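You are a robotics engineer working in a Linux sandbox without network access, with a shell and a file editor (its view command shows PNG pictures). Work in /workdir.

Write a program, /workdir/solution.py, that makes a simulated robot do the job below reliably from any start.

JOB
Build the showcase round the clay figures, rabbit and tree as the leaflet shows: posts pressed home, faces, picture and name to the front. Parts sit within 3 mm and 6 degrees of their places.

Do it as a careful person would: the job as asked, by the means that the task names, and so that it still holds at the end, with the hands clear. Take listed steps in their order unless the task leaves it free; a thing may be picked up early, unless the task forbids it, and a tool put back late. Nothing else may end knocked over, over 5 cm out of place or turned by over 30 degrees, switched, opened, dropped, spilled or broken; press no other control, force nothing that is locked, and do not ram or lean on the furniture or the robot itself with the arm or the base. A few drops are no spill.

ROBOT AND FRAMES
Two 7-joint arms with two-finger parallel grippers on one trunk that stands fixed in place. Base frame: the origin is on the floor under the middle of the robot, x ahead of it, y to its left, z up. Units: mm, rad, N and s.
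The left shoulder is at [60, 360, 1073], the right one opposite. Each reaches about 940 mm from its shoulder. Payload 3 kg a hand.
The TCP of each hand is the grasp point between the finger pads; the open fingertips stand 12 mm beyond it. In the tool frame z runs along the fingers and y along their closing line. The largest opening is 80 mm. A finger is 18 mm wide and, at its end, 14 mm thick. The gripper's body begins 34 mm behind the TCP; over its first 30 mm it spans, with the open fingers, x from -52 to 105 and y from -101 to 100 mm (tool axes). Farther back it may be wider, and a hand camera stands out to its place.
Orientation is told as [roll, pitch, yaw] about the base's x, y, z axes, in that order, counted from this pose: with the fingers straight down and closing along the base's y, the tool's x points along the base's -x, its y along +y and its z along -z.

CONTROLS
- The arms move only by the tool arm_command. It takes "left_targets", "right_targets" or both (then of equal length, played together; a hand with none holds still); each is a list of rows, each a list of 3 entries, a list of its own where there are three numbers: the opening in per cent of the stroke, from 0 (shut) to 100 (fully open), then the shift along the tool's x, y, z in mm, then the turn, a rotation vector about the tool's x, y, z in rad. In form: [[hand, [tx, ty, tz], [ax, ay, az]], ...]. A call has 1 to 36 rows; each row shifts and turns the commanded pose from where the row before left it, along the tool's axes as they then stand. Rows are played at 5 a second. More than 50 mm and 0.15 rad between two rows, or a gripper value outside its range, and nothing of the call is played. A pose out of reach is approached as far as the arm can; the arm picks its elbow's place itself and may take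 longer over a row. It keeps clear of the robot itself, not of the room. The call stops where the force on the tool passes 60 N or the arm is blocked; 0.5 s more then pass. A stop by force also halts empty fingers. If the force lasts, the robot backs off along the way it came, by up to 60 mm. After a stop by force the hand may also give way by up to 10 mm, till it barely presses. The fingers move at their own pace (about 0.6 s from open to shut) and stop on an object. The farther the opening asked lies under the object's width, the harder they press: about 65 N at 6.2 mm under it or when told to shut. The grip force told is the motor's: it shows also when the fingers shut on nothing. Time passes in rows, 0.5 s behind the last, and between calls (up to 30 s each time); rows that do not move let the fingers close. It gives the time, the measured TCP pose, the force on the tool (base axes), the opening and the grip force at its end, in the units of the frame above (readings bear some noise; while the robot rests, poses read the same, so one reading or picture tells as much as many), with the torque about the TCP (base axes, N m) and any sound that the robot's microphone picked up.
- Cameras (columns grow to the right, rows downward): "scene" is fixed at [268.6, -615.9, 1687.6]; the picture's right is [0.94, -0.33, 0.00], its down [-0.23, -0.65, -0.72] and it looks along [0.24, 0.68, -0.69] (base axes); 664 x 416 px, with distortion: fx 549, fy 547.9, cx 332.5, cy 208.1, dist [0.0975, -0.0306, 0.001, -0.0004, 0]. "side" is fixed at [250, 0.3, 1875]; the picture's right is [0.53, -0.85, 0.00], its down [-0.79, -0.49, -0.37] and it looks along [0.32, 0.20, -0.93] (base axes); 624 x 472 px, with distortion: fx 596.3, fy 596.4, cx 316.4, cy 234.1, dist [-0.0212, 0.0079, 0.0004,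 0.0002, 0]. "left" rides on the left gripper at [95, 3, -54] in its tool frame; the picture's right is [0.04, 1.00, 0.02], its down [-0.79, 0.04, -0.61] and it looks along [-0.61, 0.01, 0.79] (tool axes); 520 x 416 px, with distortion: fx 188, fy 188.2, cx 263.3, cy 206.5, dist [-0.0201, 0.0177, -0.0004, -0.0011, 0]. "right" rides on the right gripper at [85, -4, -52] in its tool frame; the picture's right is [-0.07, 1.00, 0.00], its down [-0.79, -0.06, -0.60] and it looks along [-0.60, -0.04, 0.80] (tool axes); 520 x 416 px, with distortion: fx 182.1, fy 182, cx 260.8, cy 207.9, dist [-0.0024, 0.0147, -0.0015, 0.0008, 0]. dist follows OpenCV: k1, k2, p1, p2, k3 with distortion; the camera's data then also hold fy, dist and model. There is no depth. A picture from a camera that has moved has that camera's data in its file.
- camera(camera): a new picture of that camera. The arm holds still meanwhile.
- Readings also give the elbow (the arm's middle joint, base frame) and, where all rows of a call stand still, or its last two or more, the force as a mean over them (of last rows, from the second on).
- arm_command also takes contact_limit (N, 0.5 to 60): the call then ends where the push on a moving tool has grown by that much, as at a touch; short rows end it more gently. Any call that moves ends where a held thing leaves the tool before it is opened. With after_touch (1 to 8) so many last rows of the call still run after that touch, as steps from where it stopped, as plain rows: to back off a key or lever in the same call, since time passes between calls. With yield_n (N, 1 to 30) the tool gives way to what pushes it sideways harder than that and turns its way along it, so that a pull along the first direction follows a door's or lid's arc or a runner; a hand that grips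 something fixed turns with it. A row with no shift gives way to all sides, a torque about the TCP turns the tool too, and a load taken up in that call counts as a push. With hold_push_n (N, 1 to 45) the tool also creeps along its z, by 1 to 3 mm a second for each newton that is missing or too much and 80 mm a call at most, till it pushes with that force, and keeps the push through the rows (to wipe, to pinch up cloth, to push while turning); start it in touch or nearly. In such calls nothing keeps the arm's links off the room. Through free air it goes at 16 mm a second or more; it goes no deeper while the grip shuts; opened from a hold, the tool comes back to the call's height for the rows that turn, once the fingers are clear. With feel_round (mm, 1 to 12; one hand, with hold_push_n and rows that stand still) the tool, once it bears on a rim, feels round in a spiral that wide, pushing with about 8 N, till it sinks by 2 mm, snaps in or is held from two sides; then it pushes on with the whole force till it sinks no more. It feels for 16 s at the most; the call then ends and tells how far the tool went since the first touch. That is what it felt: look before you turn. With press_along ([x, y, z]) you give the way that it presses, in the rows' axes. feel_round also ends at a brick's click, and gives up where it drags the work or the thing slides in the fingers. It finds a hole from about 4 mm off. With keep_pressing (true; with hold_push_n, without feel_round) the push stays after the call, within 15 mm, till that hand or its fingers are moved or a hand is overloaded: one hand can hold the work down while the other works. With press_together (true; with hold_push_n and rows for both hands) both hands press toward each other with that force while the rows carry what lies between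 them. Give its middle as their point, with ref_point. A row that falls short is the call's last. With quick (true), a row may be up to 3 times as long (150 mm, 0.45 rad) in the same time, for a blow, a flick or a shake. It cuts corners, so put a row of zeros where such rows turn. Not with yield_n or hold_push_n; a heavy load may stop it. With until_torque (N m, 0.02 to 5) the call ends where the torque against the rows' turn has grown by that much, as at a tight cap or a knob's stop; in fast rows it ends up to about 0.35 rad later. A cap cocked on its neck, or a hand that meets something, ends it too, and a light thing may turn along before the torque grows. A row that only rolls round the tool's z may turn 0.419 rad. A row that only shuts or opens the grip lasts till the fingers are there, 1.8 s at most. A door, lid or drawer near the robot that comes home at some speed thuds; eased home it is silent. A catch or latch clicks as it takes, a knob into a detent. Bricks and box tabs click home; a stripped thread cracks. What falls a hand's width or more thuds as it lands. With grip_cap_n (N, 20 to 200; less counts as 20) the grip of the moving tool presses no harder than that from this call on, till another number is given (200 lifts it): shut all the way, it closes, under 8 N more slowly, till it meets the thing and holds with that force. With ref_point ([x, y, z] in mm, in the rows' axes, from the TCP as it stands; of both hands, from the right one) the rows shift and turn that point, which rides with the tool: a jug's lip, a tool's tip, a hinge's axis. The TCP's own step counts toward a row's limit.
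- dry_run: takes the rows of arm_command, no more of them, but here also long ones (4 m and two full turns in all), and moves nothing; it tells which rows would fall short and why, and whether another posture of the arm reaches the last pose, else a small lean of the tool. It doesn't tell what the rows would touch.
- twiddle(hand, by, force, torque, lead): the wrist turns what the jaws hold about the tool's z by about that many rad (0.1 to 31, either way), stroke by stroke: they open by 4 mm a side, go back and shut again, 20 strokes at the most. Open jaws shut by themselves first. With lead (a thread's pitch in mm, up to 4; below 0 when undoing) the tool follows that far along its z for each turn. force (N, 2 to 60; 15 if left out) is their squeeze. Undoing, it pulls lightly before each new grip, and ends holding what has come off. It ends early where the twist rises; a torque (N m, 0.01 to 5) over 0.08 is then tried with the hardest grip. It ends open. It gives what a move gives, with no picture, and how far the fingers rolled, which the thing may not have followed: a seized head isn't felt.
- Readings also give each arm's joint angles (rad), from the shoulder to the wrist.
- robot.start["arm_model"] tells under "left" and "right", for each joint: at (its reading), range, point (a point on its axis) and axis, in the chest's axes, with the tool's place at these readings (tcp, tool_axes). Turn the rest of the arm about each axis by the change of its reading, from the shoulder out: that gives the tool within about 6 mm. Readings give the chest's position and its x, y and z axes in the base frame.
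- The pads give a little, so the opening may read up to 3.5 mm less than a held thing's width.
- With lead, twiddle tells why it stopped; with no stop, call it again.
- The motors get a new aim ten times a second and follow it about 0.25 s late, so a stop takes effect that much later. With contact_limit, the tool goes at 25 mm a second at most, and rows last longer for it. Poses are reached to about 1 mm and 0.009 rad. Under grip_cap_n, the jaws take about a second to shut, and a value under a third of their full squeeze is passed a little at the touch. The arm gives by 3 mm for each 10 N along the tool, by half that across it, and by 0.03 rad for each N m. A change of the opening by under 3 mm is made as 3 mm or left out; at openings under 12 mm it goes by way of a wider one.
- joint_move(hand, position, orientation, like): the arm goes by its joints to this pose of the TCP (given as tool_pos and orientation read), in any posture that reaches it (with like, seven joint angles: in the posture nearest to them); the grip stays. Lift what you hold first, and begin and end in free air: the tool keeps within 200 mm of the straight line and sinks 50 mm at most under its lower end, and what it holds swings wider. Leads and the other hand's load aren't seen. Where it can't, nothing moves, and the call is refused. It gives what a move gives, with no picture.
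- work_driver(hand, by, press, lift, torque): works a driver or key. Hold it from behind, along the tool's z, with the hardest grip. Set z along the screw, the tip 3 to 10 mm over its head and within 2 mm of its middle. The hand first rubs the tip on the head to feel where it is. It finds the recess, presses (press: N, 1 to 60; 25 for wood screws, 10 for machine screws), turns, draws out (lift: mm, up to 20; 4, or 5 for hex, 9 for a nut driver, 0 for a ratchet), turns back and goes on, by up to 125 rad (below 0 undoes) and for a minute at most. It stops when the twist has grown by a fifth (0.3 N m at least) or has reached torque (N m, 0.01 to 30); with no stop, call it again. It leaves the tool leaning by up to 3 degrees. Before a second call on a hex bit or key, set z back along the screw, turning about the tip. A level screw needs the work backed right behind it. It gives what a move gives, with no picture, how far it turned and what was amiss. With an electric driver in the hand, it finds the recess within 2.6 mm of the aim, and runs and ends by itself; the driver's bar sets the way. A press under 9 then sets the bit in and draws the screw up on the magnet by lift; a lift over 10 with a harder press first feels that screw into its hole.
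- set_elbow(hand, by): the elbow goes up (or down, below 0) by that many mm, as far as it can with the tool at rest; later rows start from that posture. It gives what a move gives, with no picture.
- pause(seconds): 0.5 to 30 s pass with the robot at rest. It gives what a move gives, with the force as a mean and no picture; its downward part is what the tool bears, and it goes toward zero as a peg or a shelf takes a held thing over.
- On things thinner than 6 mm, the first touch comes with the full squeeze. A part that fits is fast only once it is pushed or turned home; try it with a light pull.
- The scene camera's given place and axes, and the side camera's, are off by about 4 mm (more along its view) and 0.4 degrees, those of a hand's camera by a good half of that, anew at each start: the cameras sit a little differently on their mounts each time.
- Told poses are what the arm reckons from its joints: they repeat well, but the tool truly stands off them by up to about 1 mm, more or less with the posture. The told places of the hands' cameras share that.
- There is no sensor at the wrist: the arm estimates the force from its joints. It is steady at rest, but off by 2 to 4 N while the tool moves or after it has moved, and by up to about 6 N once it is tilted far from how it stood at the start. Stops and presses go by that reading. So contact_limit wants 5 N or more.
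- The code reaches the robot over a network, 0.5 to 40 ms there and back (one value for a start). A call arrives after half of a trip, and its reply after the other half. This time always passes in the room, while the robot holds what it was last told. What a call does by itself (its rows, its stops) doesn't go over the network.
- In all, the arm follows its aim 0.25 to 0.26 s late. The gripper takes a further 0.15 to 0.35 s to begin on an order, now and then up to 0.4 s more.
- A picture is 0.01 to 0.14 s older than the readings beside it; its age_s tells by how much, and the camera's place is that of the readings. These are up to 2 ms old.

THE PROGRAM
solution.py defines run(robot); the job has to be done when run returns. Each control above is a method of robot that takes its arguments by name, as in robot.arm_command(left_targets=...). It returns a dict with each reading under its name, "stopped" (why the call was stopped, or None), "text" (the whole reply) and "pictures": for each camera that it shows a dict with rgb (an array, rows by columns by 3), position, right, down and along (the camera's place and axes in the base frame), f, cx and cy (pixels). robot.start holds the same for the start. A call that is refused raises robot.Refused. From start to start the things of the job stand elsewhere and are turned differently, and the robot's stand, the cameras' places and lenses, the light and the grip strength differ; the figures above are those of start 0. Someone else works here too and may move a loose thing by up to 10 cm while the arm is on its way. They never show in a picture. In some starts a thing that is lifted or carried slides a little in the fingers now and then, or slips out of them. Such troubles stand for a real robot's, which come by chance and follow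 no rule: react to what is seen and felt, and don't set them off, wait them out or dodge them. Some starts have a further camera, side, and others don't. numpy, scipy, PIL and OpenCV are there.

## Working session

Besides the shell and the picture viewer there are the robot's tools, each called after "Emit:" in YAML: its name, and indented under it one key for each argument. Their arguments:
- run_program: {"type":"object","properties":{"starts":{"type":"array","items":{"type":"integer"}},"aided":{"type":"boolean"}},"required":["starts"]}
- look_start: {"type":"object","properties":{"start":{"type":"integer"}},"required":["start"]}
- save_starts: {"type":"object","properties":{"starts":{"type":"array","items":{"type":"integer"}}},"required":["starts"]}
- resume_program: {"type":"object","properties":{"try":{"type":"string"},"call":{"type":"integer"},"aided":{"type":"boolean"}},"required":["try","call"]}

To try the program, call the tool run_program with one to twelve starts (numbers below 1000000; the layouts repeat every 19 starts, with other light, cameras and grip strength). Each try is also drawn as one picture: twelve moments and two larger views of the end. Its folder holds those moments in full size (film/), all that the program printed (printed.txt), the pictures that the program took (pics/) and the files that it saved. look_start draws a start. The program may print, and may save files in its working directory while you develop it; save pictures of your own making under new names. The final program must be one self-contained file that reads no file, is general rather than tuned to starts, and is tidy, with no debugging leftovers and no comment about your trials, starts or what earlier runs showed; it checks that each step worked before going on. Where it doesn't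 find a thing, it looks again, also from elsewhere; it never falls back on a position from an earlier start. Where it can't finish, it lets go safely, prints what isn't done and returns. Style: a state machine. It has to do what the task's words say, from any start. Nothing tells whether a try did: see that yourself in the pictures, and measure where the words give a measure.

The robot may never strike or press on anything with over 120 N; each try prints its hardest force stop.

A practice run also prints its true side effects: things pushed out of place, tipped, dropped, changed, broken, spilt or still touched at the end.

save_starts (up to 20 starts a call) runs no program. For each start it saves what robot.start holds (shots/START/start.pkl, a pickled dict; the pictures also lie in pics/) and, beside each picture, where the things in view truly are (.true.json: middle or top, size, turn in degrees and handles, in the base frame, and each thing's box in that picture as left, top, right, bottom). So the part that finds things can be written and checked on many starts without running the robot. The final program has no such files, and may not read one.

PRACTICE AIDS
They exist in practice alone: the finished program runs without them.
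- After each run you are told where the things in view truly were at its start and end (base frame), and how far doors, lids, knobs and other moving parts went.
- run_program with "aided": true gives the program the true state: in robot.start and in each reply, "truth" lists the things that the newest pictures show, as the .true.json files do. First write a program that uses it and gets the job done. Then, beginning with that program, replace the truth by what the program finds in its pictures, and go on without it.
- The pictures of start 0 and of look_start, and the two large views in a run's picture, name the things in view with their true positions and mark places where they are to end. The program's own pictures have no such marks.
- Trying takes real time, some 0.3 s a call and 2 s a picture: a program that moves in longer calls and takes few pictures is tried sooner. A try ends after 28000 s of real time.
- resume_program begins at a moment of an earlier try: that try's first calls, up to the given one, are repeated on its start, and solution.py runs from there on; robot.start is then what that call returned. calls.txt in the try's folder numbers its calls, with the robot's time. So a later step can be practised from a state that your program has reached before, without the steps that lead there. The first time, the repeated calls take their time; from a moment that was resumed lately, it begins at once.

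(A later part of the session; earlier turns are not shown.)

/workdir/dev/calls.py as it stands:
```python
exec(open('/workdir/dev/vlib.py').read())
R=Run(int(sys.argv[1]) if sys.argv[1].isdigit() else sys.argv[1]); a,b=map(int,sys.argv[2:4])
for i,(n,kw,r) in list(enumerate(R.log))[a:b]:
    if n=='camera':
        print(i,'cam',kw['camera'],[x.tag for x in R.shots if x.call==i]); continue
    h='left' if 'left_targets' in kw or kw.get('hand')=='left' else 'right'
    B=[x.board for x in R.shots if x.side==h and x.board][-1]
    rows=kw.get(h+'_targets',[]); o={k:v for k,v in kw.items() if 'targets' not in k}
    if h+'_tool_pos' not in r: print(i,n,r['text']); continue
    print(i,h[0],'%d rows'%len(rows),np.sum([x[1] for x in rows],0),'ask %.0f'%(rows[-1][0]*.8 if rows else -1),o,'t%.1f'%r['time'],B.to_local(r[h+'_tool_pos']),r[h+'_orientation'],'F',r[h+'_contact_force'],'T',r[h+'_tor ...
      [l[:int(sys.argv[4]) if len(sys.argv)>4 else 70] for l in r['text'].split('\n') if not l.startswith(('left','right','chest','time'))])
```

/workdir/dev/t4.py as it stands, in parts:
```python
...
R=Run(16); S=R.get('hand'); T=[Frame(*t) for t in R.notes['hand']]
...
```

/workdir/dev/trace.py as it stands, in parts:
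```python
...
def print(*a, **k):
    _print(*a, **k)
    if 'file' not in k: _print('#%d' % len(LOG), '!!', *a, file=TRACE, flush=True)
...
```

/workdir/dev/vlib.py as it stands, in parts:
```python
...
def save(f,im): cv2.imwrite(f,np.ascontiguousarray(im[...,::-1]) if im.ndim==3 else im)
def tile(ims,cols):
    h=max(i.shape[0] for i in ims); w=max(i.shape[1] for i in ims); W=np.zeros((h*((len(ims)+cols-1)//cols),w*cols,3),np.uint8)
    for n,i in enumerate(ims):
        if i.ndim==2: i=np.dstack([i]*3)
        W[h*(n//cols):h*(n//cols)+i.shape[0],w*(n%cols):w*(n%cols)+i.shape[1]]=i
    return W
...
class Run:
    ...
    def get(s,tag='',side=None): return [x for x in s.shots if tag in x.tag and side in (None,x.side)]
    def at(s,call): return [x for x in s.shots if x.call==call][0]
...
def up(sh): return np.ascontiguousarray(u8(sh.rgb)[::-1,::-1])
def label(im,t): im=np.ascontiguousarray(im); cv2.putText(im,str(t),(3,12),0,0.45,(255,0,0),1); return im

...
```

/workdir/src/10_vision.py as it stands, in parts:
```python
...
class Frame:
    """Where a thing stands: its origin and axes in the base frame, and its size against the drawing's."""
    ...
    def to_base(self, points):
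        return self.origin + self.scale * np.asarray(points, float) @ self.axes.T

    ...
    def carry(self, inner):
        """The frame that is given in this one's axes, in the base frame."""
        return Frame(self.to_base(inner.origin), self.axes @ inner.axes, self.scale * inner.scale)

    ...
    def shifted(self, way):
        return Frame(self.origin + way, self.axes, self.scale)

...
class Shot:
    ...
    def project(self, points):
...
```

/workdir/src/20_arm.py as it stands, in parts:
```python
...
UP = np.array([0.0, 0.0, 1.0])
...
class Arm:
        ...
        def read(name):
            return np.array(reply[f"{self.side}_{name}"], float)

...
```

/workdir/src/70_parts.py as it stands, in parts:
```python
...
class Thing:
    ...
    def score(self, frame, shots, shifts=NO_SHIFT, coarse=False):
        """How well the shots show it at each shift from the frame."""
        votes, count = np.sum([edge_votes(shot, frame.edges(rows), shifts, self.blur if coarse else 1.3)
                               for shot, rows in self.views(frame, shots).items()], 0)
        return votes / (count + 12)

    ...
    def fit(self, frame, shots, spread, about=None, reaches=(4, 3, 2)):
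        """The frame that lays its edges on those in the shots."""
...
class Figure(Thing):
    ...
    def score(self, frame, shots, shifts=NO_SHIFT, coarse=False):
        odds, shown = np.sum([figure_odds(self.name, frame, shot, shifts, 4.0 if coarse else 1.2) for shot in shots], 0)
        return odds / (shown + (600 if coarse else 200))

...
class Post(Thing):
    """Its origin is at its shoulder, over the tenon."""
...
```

Emit:
run_program:
  starts: [15,9]
  aided: true

```text
start 15: the program ran to its end; ended at 193 s after 111 calls; force stops 0; side effects: show rabbit is still touched; picture: runs/013_start15/film.png
truly, at the start (base frame, mm): pink clay figure middle [508.0, 121.0, 785.0], turned 100.0 degrees; purple clay figure middle [675.0, -19.0, 785.0], turned 125.0 degrees; green clay tree middle [519.0, 51.0, 787.0], turned -171.0 degrees; white clay rabbit middle [519.0, 181.0, 770.0], turned 150.0 degrees; painted blue backdrop middle [713.0, 92.0, 798.0], turned -93.0 degrees; wide clear pane middle [667.0, 94.0, 798.0], turned -93.0 degrees; narrow clear pane middle [621.0, 97.0, 798.0], turned -93.0 degrees; narrow clear pane middle [575.0, 99.0, 798.0], turned -93.0 degrees; showcase lid middle [533.0, -305.0, 768.0], turned -80.0 degrees; gold name plate middle [627.0, -314.0, 761.0], turned 87.0 degrees; grooved corner post middle [692.0, -245.0, 809.0], turned -91.0 degrees; grooved corner post middle [689.0, -292.0, 809.0], turned -1.0 degrees; grooved corner post middle [687.0, -339.0, 809.0], turned 87.0 degrees; grooved corner post middle [684.0, -386.0, 809.0], turned 87.0 degrees; apple doll arm middle [698.0, 308.0, 754.0], turned -93.0 degrees; red hat flower middle [771.0, 253.0, 750.0], turned -93.0 degrees
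truly, at the end (base frame, mm): pink clay figure middle [508.0, 121.0, 785.0], turned 100.0 degrees; purple clay figure middle [675.0, -19.0, 785.0], turned 125.0 degrees; green clay tree middle [519.0, 51.0, 787.0], turned -171.0 degrees; white clay rabbit middle [539.0, -145.0, 793.0], turned -94.0 degrees; painted blue backdrop middle [714.0, 92.0, 798.0], turned -93.0 degrees; wide clear pane middle [668.0, 94.0, 798.0], turned -93.0 degrees; narrow clear pane middle [622.0, 97.0, 798.0], turned -93.0 degrees; narrow clear pane middle [576.0, 99.0, 798.0], turned -93.0 degrees; showcase lid middle [533.0, -305.0, 768.0], turned -80.0 degrees; gold name plate middle [627.0, -314.0, 761.0], turned 87.0 degrees; grooved corner post middle [692.0, -245.0, 809.0], turned -91.0 degrees; grooved corner post middle [689.0, -292.0, 809.0], turned -1.0 degrees; grooved corner post middle [687.0, -339.0, 809.0], turned 87.0 degrees; grooved corner post middle [684.0, -386.0, 809.0], turned 87.0 degrees; oblong showcase plinth middle [560.0, -100.0, 756.0], turned -93.0 degrees; showcase work board middle [592.0, -107.0, 747.0], turned -93.0 degrees
Setback: the rabbit did not go in
Not done: rabbit, tree, pink figure, purple figure, post, post, post, post, backdrop, narrow pane, narrow pane, wide pane, lid, name plate
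cpu 14 calls 111 shots 26

start 9: the program ran to its end; ended at 531 s after 267 calls; force stops 0; side effects: show post3 is still touched; picture: runs/013_start9/film.png
truly, at the start (base frame, mm): pink clay figure middle [445.0, 333.0, 788.0], turned 170.0 degrees; purple clay figure middle [451.0, 404.0, 788.0], turned 81.0 degrees; green clay tree middle [483.0, 294.0, 790.0], turned 68.0 degrees; white clay rabbit middle [646.0, 299.0, 774.0], turned 21.0 degrees; painted blue backdrop middle [639.0, 390.0, 799.0], turned -77.0 degrees; wide clear pane middle [598.0, 381.0, 799.0], turned -77.0 degrees; narrow clear pane middle [558.0, 371.0, 799.0], turned -77.0 degrees; narrow clear pane middle [517.0, 362.0, 799.0], turned -77.0 degrees; showcase lid middle [573.0, -10.0, 772.0], turned 10.0 degrees; gold name plate middle [666.0, 17.0, 766.0], turned 103.0 degrees; grooved corner post middle [706.0, 92.0, 809.0], turned 103.0 degrees; grooved corner post middle [715.0, 51.0, 809.0], turned 103.0 degrees; grooved corner post middle [725.0, 10.0, 809.0], turned 111.0 degrees; grooved corner post middle [734.0, -32.0, 809.0], turned 103.0 degrees; oblong showcase plinth middle [556.0, 186.0, 761.0], turned -77.0 degrees; showcase work board middle [584.0, 187.0, 753.0], turned -77.0 degrees
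truly, at the end (base frame, mm): pink clay figure middle [548.0, 223.0, 803.0], turned -77.0 degrees; purple clay figure middle [557.0, 185.0, 803.0], turned -78.0 degrees; green clay tree middle [592.0, 152.0, 805.0], turned 24.0 degrees; white clay rabbit middle [552.0, 143.0, 790.0], turned -79.0 degrees; painted blue backdrop middle [640.0, 390.0, 799.0], turned -77.0 degrees; wide clear pane middle [600.0, 381.0, 799.0], turned -77.0 degrees; narrow clear pane middle [559.0, 371.0, 799.0], turned -77.0 degrees; narrow clear pane middle [519.0, 362.0, 799.0], turned -77.0 degrees; showcase lid middle [573.0, -10.0, 772.0], turned 10.0 degrees; gold name plate middle [666.0, 17.0, 766.0], turned 103.0 degrees; grooved corner post middle [593.0, 265.0, 817.0], turned 103.0 degrees; grooved corner post middle [624.0, 129.0, 817.0], turned 103.0 degrees; grooved corner post middle [503.0, 244.0, 817.0], turned 13.0 degrees; grooved corner post middle [535.0, 110.0, 818.0], turned 13.0 degrees; oblong showcase plinth middle [555.0, 185.0, 761.0], turned -77.0 degrees; showcase work board middle [584.0, 187.0, 753.0], turned -77.0 degrees
Setback: the right arm did not get there (it fell short)
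Not done: post, backdrop, narrow pane, narrow pane, wide pane, lid, name plate
cpu 29 calls 267 shots 86
```

```bash
cd /workdir; cat runs/013_start15/trace.txt | cut -c1-170 | head -50; echo; cat runs/013_start9/trace.txt | cut -c1-170 | grep -v -E '^#[0-9]+ (CHOOSE|NEXT_PART|CARRY|INSERT|RELEASE|GRIP)'
```

```text
#0 SURVEY  
#28    right [561.53 -99.82 744.66] -93.02 1.0224 [-0.13  0.96  5.06 -2.11 -1.81  6.3 ]
#28    left [561.53 -99.42 744.38] -93.01 1.0215 [-0.96  0.82  3.88  1.91 -0.58  1.02]
#28 NEXT_PART  
#28 FIND rabbit t=55
#32    search tree s1.35 (-145.2 -49.0 0.0) y-0.3 t0.0 cpu 0.4 | true (-144.9 -49.3 -0.4) y-78 t0
#32    search pink figure s1.24 (-212.8 -63.0 -0.0) y-167.1 t0.0 cpu 0.6 | true (-212.7 -63.7 -0.4) y-167 t0
#32    search purple figure s1.26 (-84.9 106.9 -0.1) y-144.6 t0.0 cpu 0.7 | true (-84.5 106.8 -0.4) y-142 t0
#32    search rabbit s0.78 (-271.7 -55.5 -0.0) y-114.5 t0.0 cpu 0.6 | true (-272.0 -56.0 -0.4) y-117 t0
#40    measure rabbit 4 s0.84 (-271.7 -55.9 -0.1) y-116.2 t0.0 d0.4 | true (-272.0 -56.0 -0.4) y-117 t0
#40    measure pink figure 4 s1.33 (-212.9 -63.4 0.1) y-167.4 t0.0 d0.4 | true (-212.7 -63.7 -0.4) y-167 t0
#40 CHOOSE  
#40    plan left (0, -3.6, 33) yaw 30 pitch 0.15 goal (44.0 -13.0 17.0) y0.0 t0.0 room [12.15 15.39] slack [313. 114.] twist [-0.41  2.06]
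#40 APPROACH  
#42    measure rabbit 1 s0.67 (-271.5 -55.9 -0.1) y-116.3 t0.0 d0.2 | true (-272.0 -56.0 -0.4) y-117 t0
#42 GRIP  
#47    opening 13.9 of 16.9 force 17
#47 CARRY  
#48    opening 13.9 of 16.9 force 17
#48 ALIGN  
#49    held rabbit s0.36 shift [-0.   -0.38  0.39] turn [-6.05  0.54 -0.03] (40.6 -15.1 33.8) y0.7 t5.9 | true (42.5 -14.0 31.0) y4 t6
#49    measure plinth 1 s0.72 (0.2 0.1 -0.1) y-0.0 t0.0 d0.2 | true (0.6 -0.5 -0.4) y0 t0
#49 INSERT  
#51      play 6.0 h1.58 [ 46.11 -14.18  51.91] F [ 1.6 -0.1  0. ] g 13.9  stopped in row 7 (left hand): the force on the tool changed by as much as was asked; the command
#52      play 6.0 h1.68 [ 46.21 -14.17  52.  ] F [ 1.4 -0.1  0. ] g 13.9  stopped in row 3 (left hand): the force on the tool changed by as much as was asked; the command
#52 RELEASE  
#55 CHECK  
#63    measure rabbit 4 s0.63 (43.9 -13.4 17.7) y4.8 t0.0 d1.3 | true (44.4 -13.9 17.3) y5 t0
#63    measure plinth 4 s0.78 (0.2 -0.1 0.0) y-0.0 t0.0 d0.2 | true (0.6 -0.5 -0.4) y0 t0
#63 CHOOSE  
#63    plan left (0, -3.6, 33) yaw 270 pitch 0.00 goal (44.2 -13.1 17.0) y-0.0 t0.0 room [17.27 16.57] slack [106. 106.] twist [ 0.05 -0.03]
#63 APPROACH  
#65    measure rabbit 1 s0.50 (43.1 -13.4 17.6) y5.0 t0.0 d0.8 | true (44.4 -13.9 17.3) y5 t0
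#65 GRIP  
#70    opening 13.9 of 16.9 force 18
#70 CARRY  
#71    opening 13.9 of 16.9 force 18
#71 ALIGN  
#72    held rabbit s-0.09 shift [0.25 0.2  0.51] turn [-1.02 -0.15  0.01] (44.0 -13.1 33.1) y-0.1 t0.8 | true (44.5 -15.8 28.0) y1 t13
#72    measure plinth 1 s0.69 (0.3 -1.9 -0.0) y-0.4 t0.0 d1.8 | true (0.6 -1.5 -0.4) y-1 t0
#72 INSERT  
#74      play 6.0 h6.32 [ 44.49 -18.77  56.61] F [ 2.1  1.9 -2.4] g 13.9  stopped in row 5 (left hand): the force on the tool changed by as much as was asked; the command
#75      play 6.0 h6.32 [ 44.3  -18.88  56.61] F [ 1.4  0.7 -2.2] g 13.9  stopped in row 3 (left hand): the force on the tool changed by as much as was asked; the command
#77      play 6.0 h6.92 [ 44.89 -19.05  57.19] F [ 2.  -0.1  0.3] g 13.9  stopped in row 4 (left hand): the force on the tool changed by as much as was asked; the command
#78      play 6.0 h6.82 [ 44.99 -18.94  57.09] F [ 2.4  0.3 -0.6] g 13.9  stopped in row 3 (left hand): the force on the tool changed by as much as was asked; the command
#80      play 6.0 h6.12 [ 44.26 -18.2   56.41] F [0.8 0.7 0.3] g 13.9  stopped in row 3 (left hand): the force on the tool changed by as much as was asked; the commanded 
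#81      play 6.0 h6.02 [ 44.25 -17.9   56.31] F [0.6 0.9 0.2] g 13.9  stopped in row 3 (left hand): the force on the tool changed by as much as was asked; the commanded 
#83      play 6.0 h6.72 [ 43.52 -19.02  57.  ] F [ 1.1 -0.6  0.5] g 13.9  stopped in row 5 (left hand): the force on the tool changed by as much as was asked; the command
#84      play 6.0 h6.52 [ 43.71 -18.91  56.8 ] F [ 0.5 -0.4  0.1] g 13.9  stopped in row 3 (left hand): the force on the tool changed by as much as was asked; the command
#86      play 6.0 h6.92 [ 43.85 -19.69  57.19] F [-0.3 -0.5 -1.2] g 13.9  stopped in row 4 (left hand): the force on the tool changed by as much as was asked; the command

#0 SURVEY  
#28    right [555.8  185.74 751.42] -76.93 0.9219 [-2.17 -0.51 -2.91  0.3  -0.8  -0.1 ]
#28    left [555.37 185.85 751.25] -76.88 0.9214 [-2.42 -1.06 -0.7   0.73 -5.59 -0.51]
#28 FIND rabbit t=51
#32    search tree s1.08 (-132.3 -49.9 -0.0) y-1.4 t0.0 cpu 0.3 | true (-132.1 -49.9 -0.3) y145 t0
#32    search pink figure s0.99 (-182.5 -81.1 -0.1) y-114.6 t0.0 cpu 0.9 | true (-182.7 -80.4 -0.3) y-113 t0
#32    search purple figure s1.16 (-256.7 -57.3 -0.0) y157.1 t0.0 cpu 0.6 | true (-256.3 -56.6 -0.2) y158 t0
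#32    search rabbit s1.08 (-98.6 123.4 -0.0) y99.1 t0.0 cpu 0.4 | true (-97.3 123.7 -0.2) y98 t0
#40    measure rabbit 4 s0.91 (-98.6 123.5 -0.1) y98.2 t0.0 d0.1 | true (-97.3 123.7 -0.2) y98 t0
#40    plan left (0, -3.6, 33) yaw 150 pitch -0.60 goal (44.0 -13.0 17.0) y0.0 t0.0 room [ 6.25 10.81] slack [198. 340.] twist [-0.83 -2.23]
#40 APPROACH  
#42    measure rabbit 1 s0.79 (-98.7 123.4 -0.1) y97.8 t0.0 d0.2 | true (-97.3 123.7 -0.2) y98 t0
#47    opening 15.0 of 15.2 force 18
#48    opening 15.0 of 15.2 force 18
#48 ALIGN  
#49    held rabbit s0.22 shift [0.29 0.65 0.05] turn [-2.36 -0.48 -0.03] (45.6 -14.2 35.2) y-1.2 t2.2 | true (45.5 -14.4 34.4) y-2 t2
#49    measure plinth 1 s0.66 (-0.3 0.1 0.1) y-0.0 t0.0 d0.3 | true (-0.0 0.7 -0.3) y-0 t0
#51      play 6.0 h0.07 [ 42.94 -15.46  50.17] F [0.4 0.5 1.4] g 15.0  stopped in row 7 (left hand): the force on the tool changed by as much as was asked; the commanded 
#52      play 6.0 h0.07 [ 42.97 -15.36  50.17] F [0.2 0.6 1.3] g 15.0  stopped in row 3 (left hand): the force on the tool changed by as much as was asked; the commanded 
#55 CHECK  
#64    measure rabbit 4 s0.83 (44.3 -12.6 17.1) y-0.2 t0.0 d0.3 | true (44.7 -13.1 17.1) y-1 t0
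#64    measure plinth 4 s0.75 (0.1 0.1 0.2) y0.0 t0.1 d0.4 | true (-0.0 0.7 -0.3) y-0 t0
#64 FIND tree t=127
#68    measure pink figure 2 s1.00 (-182.5 -81.2 -0.2) y-113.2 t0.0 d0.2 | true (-182.7 -80.4 -0.3) y-113 t0
#68    measure purple figure 2 s1.16 (-256.7 -57.3 -0.0) y157.4 t0.0 d0.1 | true (-256.3 -56.6 -0.2) y158 t0
#68    measure tree 2 s1.08 (-132.2 -49.8 -0.0) y-1.8 t0.0 d0.1 | true (-132.1 -49.9 -0.3) y145 t0
#72    measure tree 2 s0.99 (-132.1 -50.4 0.1) y-1.2 t0.0 d0.5 | true (-132.1 -49.9 -0.3) y145 t0
#72    measure pink figure 2 s0.98 (-182.3 -81.3 0.0) y-112.4 t0.0 d0.3 | true (-182.7 -80.4 -0.3) y-113 t0
#72    plan left (0, 0, 60) yaw 0 pitch 0.00 goal (44.1 32.1 17.2) y-45.0 t0.1 room [ 7.32 12.73] slack [374. 233.] twist [1.15 0.6 ]
#72 APPROACH  
#74    measure tree 1 s1.13 (-132.0 -50.0 0.1) y-0.2 t0.0 d0.4 | true (-132.1 -49.9 -0.3) y145 t0
#79    opening 28.1 of 28.1 force 18
#80    opening 28.1 of 28.1 force 18
#80 ALIGN  
#81    held tree s0.31 shift [-0.92 -0.38 -0.4 ] turn [-0.77 -0.81  0.  ] (44.9 34.5 36.4) y-45.1 t1.4 | true (44.5 33.8 35.5) y101 t0
#81    measure plinth 1 s0.64 (0.3 0.2 0.2) y0.0 t0.1 d0.2 | true (-0.0 0.7 -0.3) y-0 t0
#83      play 6.0 h0.55 [43.58 30.73 77.33] F [-0.1  0.2  5. ] g 28.1  
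#86 CHECK  
#90    measure tree 2 s0.75 (43.9 31.1 17.6) y-44.3 t0.0 d1.5 | true (44.0 31.7 17.1) y101 t0
#90    measure plinth 2 s0.74 (0.0 0.2 -0.1) y0.0 t0.1 d0.4 | true (-0.0 0.7 -0.3) y-0 t0
#90 FIND pink figure t=178
#94    measure purple figure 2 s1.17 (-256.7 -57.2 0.0) y156.6 t0.0 d0.1 | true (-256.3 -56.6 -0.2) y158 t0
#94    measure pink figure 2 s1.04 (-182.5 -81.1 -0.1) y-112.8 t0.0 d0.3 | true (-182.7 -80.4 -0.3) y-113 t0
#102    measure pink figure 4 s0.93 (-182.5 -81.5 0.0) y-112.5 t0.0 d0.4 | true (-182.7 -80.4 -0.3) y-113 t0
#102    measure purple figure 4 s0.98 (-256.5 -57.7 0.0) y158.0 t0.0 d0.5 | true (-256.3 -56.6 -0.2) y158 t0
#102    plan left (0, 0.5, 61) yaw 315 pitch 0.00 goal (-41.9 2.1 17.0) y0.0 t0.1 room [ 9.16 15.98] slack [416. 297.] twist [-1.66  0.5 ]
#102 APPROACH  
#104    measure pink figure 1 s0.82 (-182.6 -81.5 -0.0) y-113.2 t0.0 d0.1 | true (-182.7 -80.4 -0.3) y-113 t0
#109    opening 23.7 of 24.4 force 17
#110    opening 23.7 of 24.4 force 18
#110 ALIGN  
#111    held pink figure s0.65 shift [-0.11  0.33 -0.04] turn [-0.32 -0.37  0.07] (-41.9 2.9 33.9) y0.0 t0.5 | true (-41.9 2.6 33.4) y-0 t0
#111    measure plinth 1 s0.72 (0.2 0.2 0.1) y-0.0 t0.1 d0.2 | true (-0.0 0.7 -0.3) y-0 t0
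#113      play 6.0 h0.04 [-41.33   2.05  78.1 ] F [-0.5  0.2  1.3] g 23.7  stopped in row 7 (left hand): the force on the tool changed by as much as was asked; the comman
#114      play 6.0 h0.04 [-41.18   2.24  78.1 ] F [-0.4  0.2  1.4] g 23.7  stopped in row 3 (left hand): the force on the tool changed by as much as was asked; the comman
#117 CHECK  
#125    measure pink figure 4 s0.81 (-41.8 1.9 17.1) y0.3 t0.0 d0.6 | true (-41.9 2.7 17.1) y-0 t0
#125    measure plinth 4 s0.77 (0.0 0.2 -0.0) y0.1 t0.1 d0.2 | true (-0.0 0.7 -0.3) y-0 t0
#125 FIND purple figure t=244
#129    measure purple figure 2 s1.18 (-256.4 -57.2 0.1) y157.5 t0.0 d0.5 | true (-256.3 -56.6 -0.2) y158 t0
#137    measure purple figure 4 s1.11 (-256.8 -57.6 0.0) y158.5 t0.0 d0.5 | true (-256.3 -56.6 -0.2) y158 t0
#137    plan left (0, 0.5, 61) yaw 285 pitch -0.30 goal (0.0 2.2 17.0) y0.1 t0.1 room [2.82 9.12] slack [404. 230.] twist [2.36 0.04]
#137 APPROACH  
#140    measure purple figure 1 s1.12 (-256.9 -57.4 0.1) y157.3 t0.1 d0.2 | true (-256.3 -56.6 -0.2) y158 t0
#145    opening 23.9 of 24.4 force 18
#147    opening 23.9 of 24.4 force 18
#147 ALIGN  
#148    held purple figure s0.81 shift [-0.29  0.8  -0.45] turn [ 0.55 -0.64  0.05] (2.1 2.1 35.7) y0.2 t1.0 | true (1.6 2.5 35.5) y-1 t0
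#148    measure plinth 1 s0.74 (-0.1 -0.0 0.0) y0.1 t0.1 d0.2 | true (-0.0 0.7 -0.3) y-0 t0
#150      play 6.0 h-0.21 [-0.31  1.63 77.44] F [-0.1  0.3  1.2] g 23.9  stopped in row 7 (left hand): the force on the tool changed by as much as was asked; the commande
#151      play 6.0 h-0.21 [-0.05  1.79 77.44] F [0.  0.4 0.9] g 23.9  stopped in row 3 (left hand): the force on the tool changed by as much as was asked; the commanded p
#154 CHECK  
#162    measure purple figure 4 s0.95 (0.5 1.6 17.1) y-0.8 t0.1 d0.7 | true (0.2 1.7 17.1) y-1 t0
#162    measure plinth 4 s0.84 (-0.0 0.0 0.1) y0.0 t0.1 d0.1 | true (-0.0 0.7 -0.3) y-0 t0
#162 FIND post t=321
#167    search post s0.67 (134.8 136.6 13.6) y2.1 t0.2 cpu 1.4 | true (135.9 135.7 4.0) y180 t0
#171    measure post 2 s0.66 (135.4 135.4 14.2) y-0.5 t0.0 d1.3 | true (135.9 135.7 4.0) y180 t0
#171    plan left (0, 0, 78) yaw 270 pitch 0.00 goal (-75.0 60.0 22.2) y0.0 t0.1 room [11.53 21.  ] slack [108. 264.] twist [-0.17 -0.38]
#171 APPROACH  
#174    measure post 1 s0.58 (136.2 135.7 13.7) y3.5 t0.1 d0.9 | true (136.3 136.1 4.1) y180 t0
#179    opening 14.7 of 14.8 force 38
#180    opening 14.7 of 14.8 force 38
#180 ALIGN  
#181    held post s0.63 shift [-0.21 -0.21  0.45] turn [ 0.06  0.41 -0.02] (-75.2 59.7 44.3) y0.1 t0.3 | true (-75.2 60.6 33.4) y180 t0
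#181    measure plinth 1 s0.69 (0.1 0.2 0.2) y-0.0 t0.1 d0.2 | true (-0.0 0.7 -0.3) y-0 t0
#183      play 15.0 h1.82 [-74.48  61.58 102.67] F [-1.6  0.9  1.6] g 14.7  stopped in row 11 (left hand): the force on the tool changed by as much as was asked; the comm
#184      play 15.0 h0.72 [-74.24  61.64 101.47] F [-0.8  0.9 -1. ] g 14.7 snap stopped in row 5 (left hand): the force on the tool changed by as much as was asked; the c
#185      play 15.0 h0.72 [-74.22  61.74 101.47] F [-0.3  1.   0.8] g 14.7  stopped in row 5 (left hand): the force on the tool changed by as much as was asked; the comma
#185 PRESS  
#188 CHECK  
#192    measure post 2 s0.66 (-74.5 61.6 22.8) y-0.6 t0.1 d0.3 | true (-74.9 61.6 11.7) y180 t0
#192    measure plinth 2 s0.75 (0.1 1.0 0.1) y-0.5 t0.1 d0.7 | true (0.2 1.8 -0.3) y-0 t0
#192 FIND post t=388
#197    search post s0.67 (181.5 135.6 14.0) y0.1 t0.1 cpu 1.4 | true (181.4 135.2 4.0) y180 t0
#201    measure post 2 s0.67 (181.6 135.3 14.0) y-0.6 t0.1 d0.3 | true (181.4 135.2 4.0) y180 t0
#201    plan right (0, 0, 78) yaw 90 pitch 0.00 goal (75.7 60.3 22.0) y-0.5 t0.1 room [11.54  9.13] slack [33. 58.] twist [0.44 0.29]
#201 APPROACH  
#203    measure post 1 s0.48 (175.3 135.4 13.8) y-0.1 t0.1 d5.8 | true (181.4 135.2 4.0) y180 t0
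#208    opening 14.7 of 14.8 force 38
#209    opening 14.7 of 14.8 force 38
#209 ALIGN  
#210    held post s0.63 shift [-0.42 -0.07  0.49] turn [-0.06 -0.1  -0.  ] (74.9 60.4 45.0) y-0.4 t0.2 | true (75.0 60.7 35.4) y180 t0
#210    measure plinth 1 s0.71 (0.3 0.7 0.3) y-0.3 t0.1 d0.3 | true (0.0 1.3 -0.5) y-0 t0
#212      play 15.0 h0.83 [ 75.87  60.64 101.56] F [ 2.2  2.3 11.4] g 14.7  
#212 PRESS  
#213      play 30 h-0.27 [ 76.08  62.04 100.36] F [4.2 3.5 3. ] g 14.7 snap stopped in row 10 (right hand): the force on the tool changed by as much as was asked; the com
#214      play 30 h-0.27 [ 76.38  61.86 100.36] F [4.6 1.  1.9] g 14.7  stopped in row 10 (right hand): the force on the tool changed by as much as was asked; the command
#217 CHECK  
#221    measure post 2 s0.64 (77.9 60.2 22.3) y-0.9 t0.1 d2.9 | true (77.2 60.3 11.5) y180 t0
#221    measure plinth 2 s0.76 (2.5 0.5 0.4) y-0.1 t0.1 d2.1 | true (2.1 0.8 -0.5) y-0 t0
#221 FIND post t=445
#225    search post s0.65 (227.6 136.6 13.5) y7.5 t0.0 cpu 1.3 | true (227.2 135.7 4.0) y-172 t0
#229    measure post 2 s0.64 (227.8 135.6 14.6) y7.4 t0.0 d1.4 | true (227.2 135.7 4.0) y-172 t0
#229    plan right (0, 0, 78) yaw 90 pitch 0.00 goal (-72.5 -39.3 22.5) y-90.1 t0.1 room [10.13 16.6 ] slack [46. 58.] twist [ 0.64 -1.49]
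#229 APPROACH  
#231    measure post 1 s0.40 (227.6 135.7 14.4) y8.0 t0.1 d0.3 | true (227.2 135.7 4.0) y-172 t0
#236    opening 14.7 of 14.8 force 38
#237    opening 14.7 of 14.8 force 38
#237 ALIGN  
#238    held post s0.69 shift [-0.47  0.01  0.73] turn [-0.07 -0.19  0.  ] (-72.2 -39.3 45.3) y-90.0 t0.1 | true (-71.9 -39.9 35.3) y90 t0
#238    measure plinth 1 s0.73 (2.1 0.3 0.1) y-0.2 t0.1 d0.5 | true (2.1 0.8 -0.5) y-0 t0
#240      play 15.0 h0.89 [-73.62 -39.4  102.01] F [0.3 0.7 9.8] g 14.7  
#240 PRESS  
#241      play 30 h-0.21 [-74.28 -38.91 100.81] F [1.7 3.  2.6] g 14.7 snap stopped in row 10 (right hand): the force on the tool changed by as much as was asked; the com
#242      play 30 h-0.21 [-74.23 -38.7  100.81] F [ 0.9 -0.1  3.8] g 14.7  stopped in row 10 (right hand): the force on the tool changed by as much as was asked; the comm
#245 CHECK  
#249    measure post 2 s0.67 (-74.8 -41.2 22.0) y-91.1 t0.2 d3.0 | true (-74.5 -41.5 11.4) y90 t0
#249    measure plinth 2 s0.76 (0.4 -1.5 0.2) y-0.3 t0.1 d2.3 | true (0.6 -1.0 -0.5) y-0 t0
#249 FIND post t=498
#253    search post s0.61 (273.7 135.7 14.1) y-1.3 t0.1 cpu 1.3 | true (273.8 134.9 4.0) y180 t0
#257    measure post 2 s0.67 (273.7 135.5 14.1) y-0.7 t0.1 d0.2 | true (273.8 134.9 4.0) y180 t0
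#257    plan right (0, 0, 78) yaw 90 pitch 0.00 goal (75.2 -41.9 22.1) y-90.3 t0.1 room [11.45 21.19] slack [ 57. 140.] twist [ 0.55 -1.34]
#257 APPROACH  
#259    measure post 1 s0.59 (267.5 135.5 14.1) y-3.6 t0.1 d5.7 | true (273.8 134.9 4.0) y180 t0
#264    opening 14.3 of 14.8 force 38
#265    opening 14.3 of 14.8 force 38
#265 ALIGN  
#266    held post s0.55 shift [-0.08  0.07  0.78] turn [-0.04 -0.04 -0.  ] (75.8 -41.5 44.7) y-90.1 t0.1 | true (75.7 -41.9 12.6) y90 t1
#266    measure plinth 1 s0.71 (1.0 -1.7 0.2) y-0.2 t0.1 d0.6 | true (0.6 -1.0 -0.5) y-0 t0
#267 !! Setback: the right arm did not get there (it fell short)
#267 RECOVER  
#267 !! Not done: post, backdrop, narrow pane, narrow pane, wide pane, lid, name plate
#267 !! cpu 29 calls 267 shots 86
```

```bash
cd /workdir && export OMP_NUM_THREADS=1 && cat > dev/z.py <<'EOF'
exec(open('/workdir/dev/vlib.py').read())
# z.py RUN:CALL ... [crop=half] zoomed crops round the fingers
half=int([a for a in sys.argv[1:] if a.startswith('crop=')][0][5:]) if any(a.startswith('crop=') for a in sys.argv) else 90
ims=[];RR={}
for a in sys.argv[1:]:
    if ':' not in a: continue
    r,cs=a.split(':'); R=RR.setdefault(r,Run(int(r) if r.isdigit() else r))
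    for c in cs.split(','):
        sh=R.at(int(c)); p=sh.project(sh.tool.to_base((0,0,half/3))); u,v=519-int(p[0]),415-int(p[1])
        im=up(sh)[max(v-half,0):v+half,max(u-half,0):u+half]; z=200/half
        ims.append(label(cv2.resize(im,None,fx=z,fy=z,interpolation=cv2.INTER_CUBIC),f'{r}:{c} g{sh.opening}'))
save('v/a.png',tile(ims,min(4,len(ims))))
EOF
python dev/z.py 15:48,71 9:48,80 9:110,237,265 crop=70
```

```text
(no output)
```

View /workdir/v/a.png

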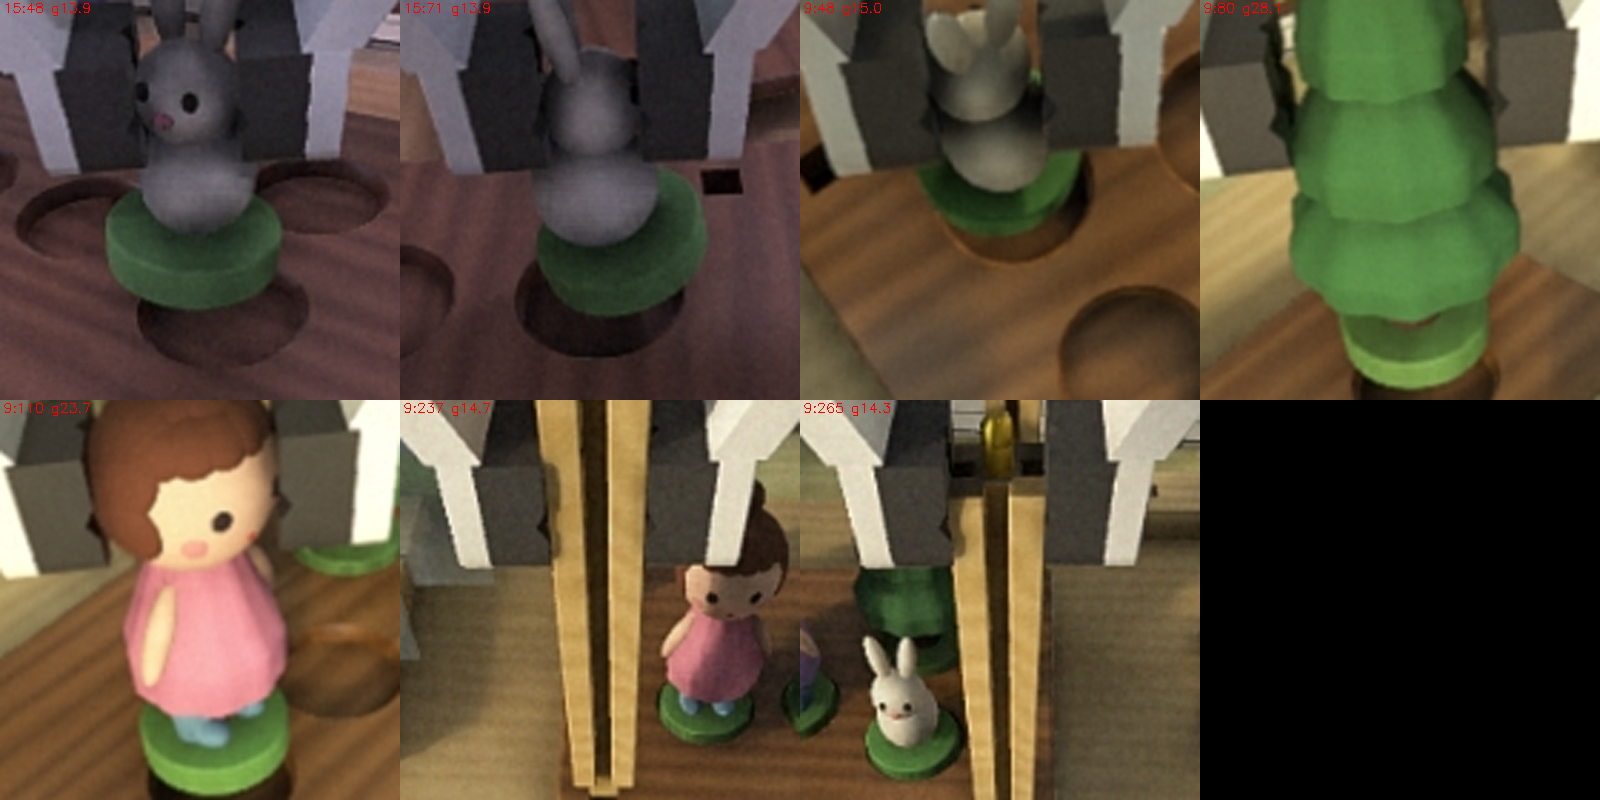

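```bash
cd /workdir && export OMP_NUM_THREADS=1 && python dev/calls.py 9 231 237 300 | cut -c1-420; python dev/calls.py 9 259 268 300 | cut -c1-420; ls runs/013_start9 runs/013_start9/film; cat runs/013_start9/printed.txt; tail -8 runs/013_start9/calls.txt | cut -c1-300
```

```text
231 r 2 rows [0. 0. 0.] ask 27 {} t464.9 [227.41 135.58 151.87] [0.0, 0.002, 1.927] F [1.6, 2.6, -1.1] T [-0.29, -0.04, -0.16] g 26.9 0.0 []
232 r 12 rows [ 0.02 -0.04 54.15] ask 27 {'contact_limit': 7.0} t467.8 [228.36 135.71  92.86] [0.0, 0.002, 1.927] F [1.8, 3.2, 0.3] T [-0.46, 0.13, -0.15] g 26.9 0.1 []
233 r 1 rows [0.03 0.16 0.  ] ask 27 {} t468.5 [228.34 135.6   93.08] [0.0, 0.002, 1.927] F [1.7, 3.3, 0.3] T [-0.45, 0.12, -0.16] g 26.9 0.0 []
234 r 2 rows [0. 0. 0.] ask 0 {'grip_cap_n': 200.0} t469.8 [228.34 135.6   92.97] [0.0, 0.002, 1.927] F [1.6, 3.0, 1.9] T [-0.45, 0.15, -0.16] g 14.7 38.4 []
235 r 5 rows [ -0.15  -0.02 -19.88] ask 0 {'contact_limit': 30} t471.3 [227.91 135.25 114.66] [0.0, 0.002, 1.927] F [1.1, 1.7, -1.9] T [-0.14, 0.03, -0.25] g 14.7 38.4 []
236 r 29 rows [-105.59  262.76   -8.28] ask 0 {} t477.7 [-72.25 -39.73 124.13] [-0.002, 0.004, 0.228] F [0.2, 3.3, -0.4] T [-0.43, -0.07, -0.11] g 14.7 37.7 []
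259 r 2 rows [0. 0. 0.] ask 27 {} t517.9 [274.19 135.63 151.46] [0.002, -0.002, 1.789] F [1.4, 1.5, 0.2] T [-0.2, 0.09, -0.08] g 26.5 0.1 []
260 r 12 rows [ 0.02 -0.04 54.2 ] ask 27 {'contact_limit': 7.0} t520.8 [274.34 136.17  93.21] [0.002, 0.0, 1.789] F [0.5, 2.6, 1.3] T [-0.39, 0.11, -0.08] g 26.5 0.0 []
261 r 1 rows [-0.18  0.06  0.  ] ask 27 {} t521.5 [273.25 135.76  93.32] [0.002, 0.0, 1.789] F [0.8, 1.9, -0.1] T [-0.17, 0.11, -0.03] g 26.5 0.1 []
262 r 2 rows [0. 0. 0.] ask 0 {'grip_cap_n': 200.0} t522.8 [273.25 135.76  93.32] [0.002, 0.0, 1.789] F [0.9, 1.9, -0.1] T [-0.2, 0.1, -0.04] g 14.7 38.2 []
263 r 5 rows [  0.13   0.09 -19.65] ask 0 {'contact_limit': 30} t524.3 [273.13 135.78 114.36] [0.002, -0.002, 1.789] F [2.1, 3.3, -0.2] T [-0.28, 0.28, -0.23] g 14.3 37.7 []
264 r 26 rows [-23.69 219.86  -8.54] ask 0 {} t530.0 [ 75.72 -41.66 123.55] [-0.002, 0.0, 0.227] F [1.3, 0.8, -0.2] T [-0.12, 0.03, -0.18] g 14.3 37.9 []
265 cam right ['run/run/state/align']
266 r 4 rows [ 0.18 -0.57  7.32] ask 0 {} t531.4 [ 75.21 -40.99 123.44] [-0.002, 0.0, 0.227] F [-0.6, -1.8, 13.5] T [-0.16, 0.05, -0.12] g 14.3 38.7 []
runs/013_start9:
calls.txt
film
film.png
log.pkl
pics
printed.txt
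solution.py
trace.txt

runs/013_start9/film:
00_0s.png
01_31s.png
02_51s.png
03_83s.png
04_115s.png
05_154s.png
06_184s.png
07_233s.png
08_299s.png
09_373s.png
10_441s.png
11_531s.png
Setback: the right arm did not get there (it fell short)
Not done: post, backdrop, narrow pane, narrow pane, wide pane, lid, name plate
cpu 29 calls 267 shots 86
260 517.9 s arm_command
261 520.8 s arm_command
262 521.5 s arm_command
263 522.8 s arm_command
264 524.3 s arm_command
265 530.0 s arm_command
266 530.0 s camera
267 531.4 s arm_command
```

```bash
cd /workdir && export OMP_NUM_THREADS=1 && cat > dev/t17.py <<'EOF'
exec(open('/workdir/dev/vlib.py').read())
R=Run('013_start9'); P=Post('post')
for c in (180,209,237,265):
    sh=R.at(c); st=[s for s in R.notes['states'] if s['call']<=c][-1]; H=Frame(*st['held']); F=sh.tool.carry(H)
    d=np.arange(-4,34,2.); out=[]
    for z in d:
        f=P.fit(F.shifted(-z*UP),[sh],(1,.3,.1,.004,.02,.004),sh.tool,(3,2)); out.append(P.score(f,[sh])[0])
    print(c,np.array(out))
R=Run('012_start15'); S=R.get('pane held')+R.get('lid held')+R.get('pane gripped')[:1]
save('v/a.png',tile([label(up(x),f'{x.call} {x.tag[-50:]}') for x in S],3))
EOF
python dev/t17.py
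```

```text
180 [0.58 0.63 0.64 0.63 0.6  0.61 0.54 0.55 0.56 0.53 0.53 0.52 0.51 0.46 0.48 0.48 0.47 0.47 0.51]
209 [0.6  0.63 0.63 0.63 0.6  0.56 0.52 0.53 0.54 0.51 0.54 0.54 0.48 0.47 0.49 0.48 0.46 0.44 0.47]
237 [0.62 0.66 0.69 0.65 0.63 0.63 0.55 0.57 0.56 0.56 0.57 0.58 0.58 0.49 0.5  0.51 0.46 0.46 0.47]
265 [0.5  0.51 0.52 0.53 0.52 0.58 0.6  0.62 0.6  0.61 0.69 0.7  0.71 0.68 0.69 0.67 0.63 0.62 0.59]
```

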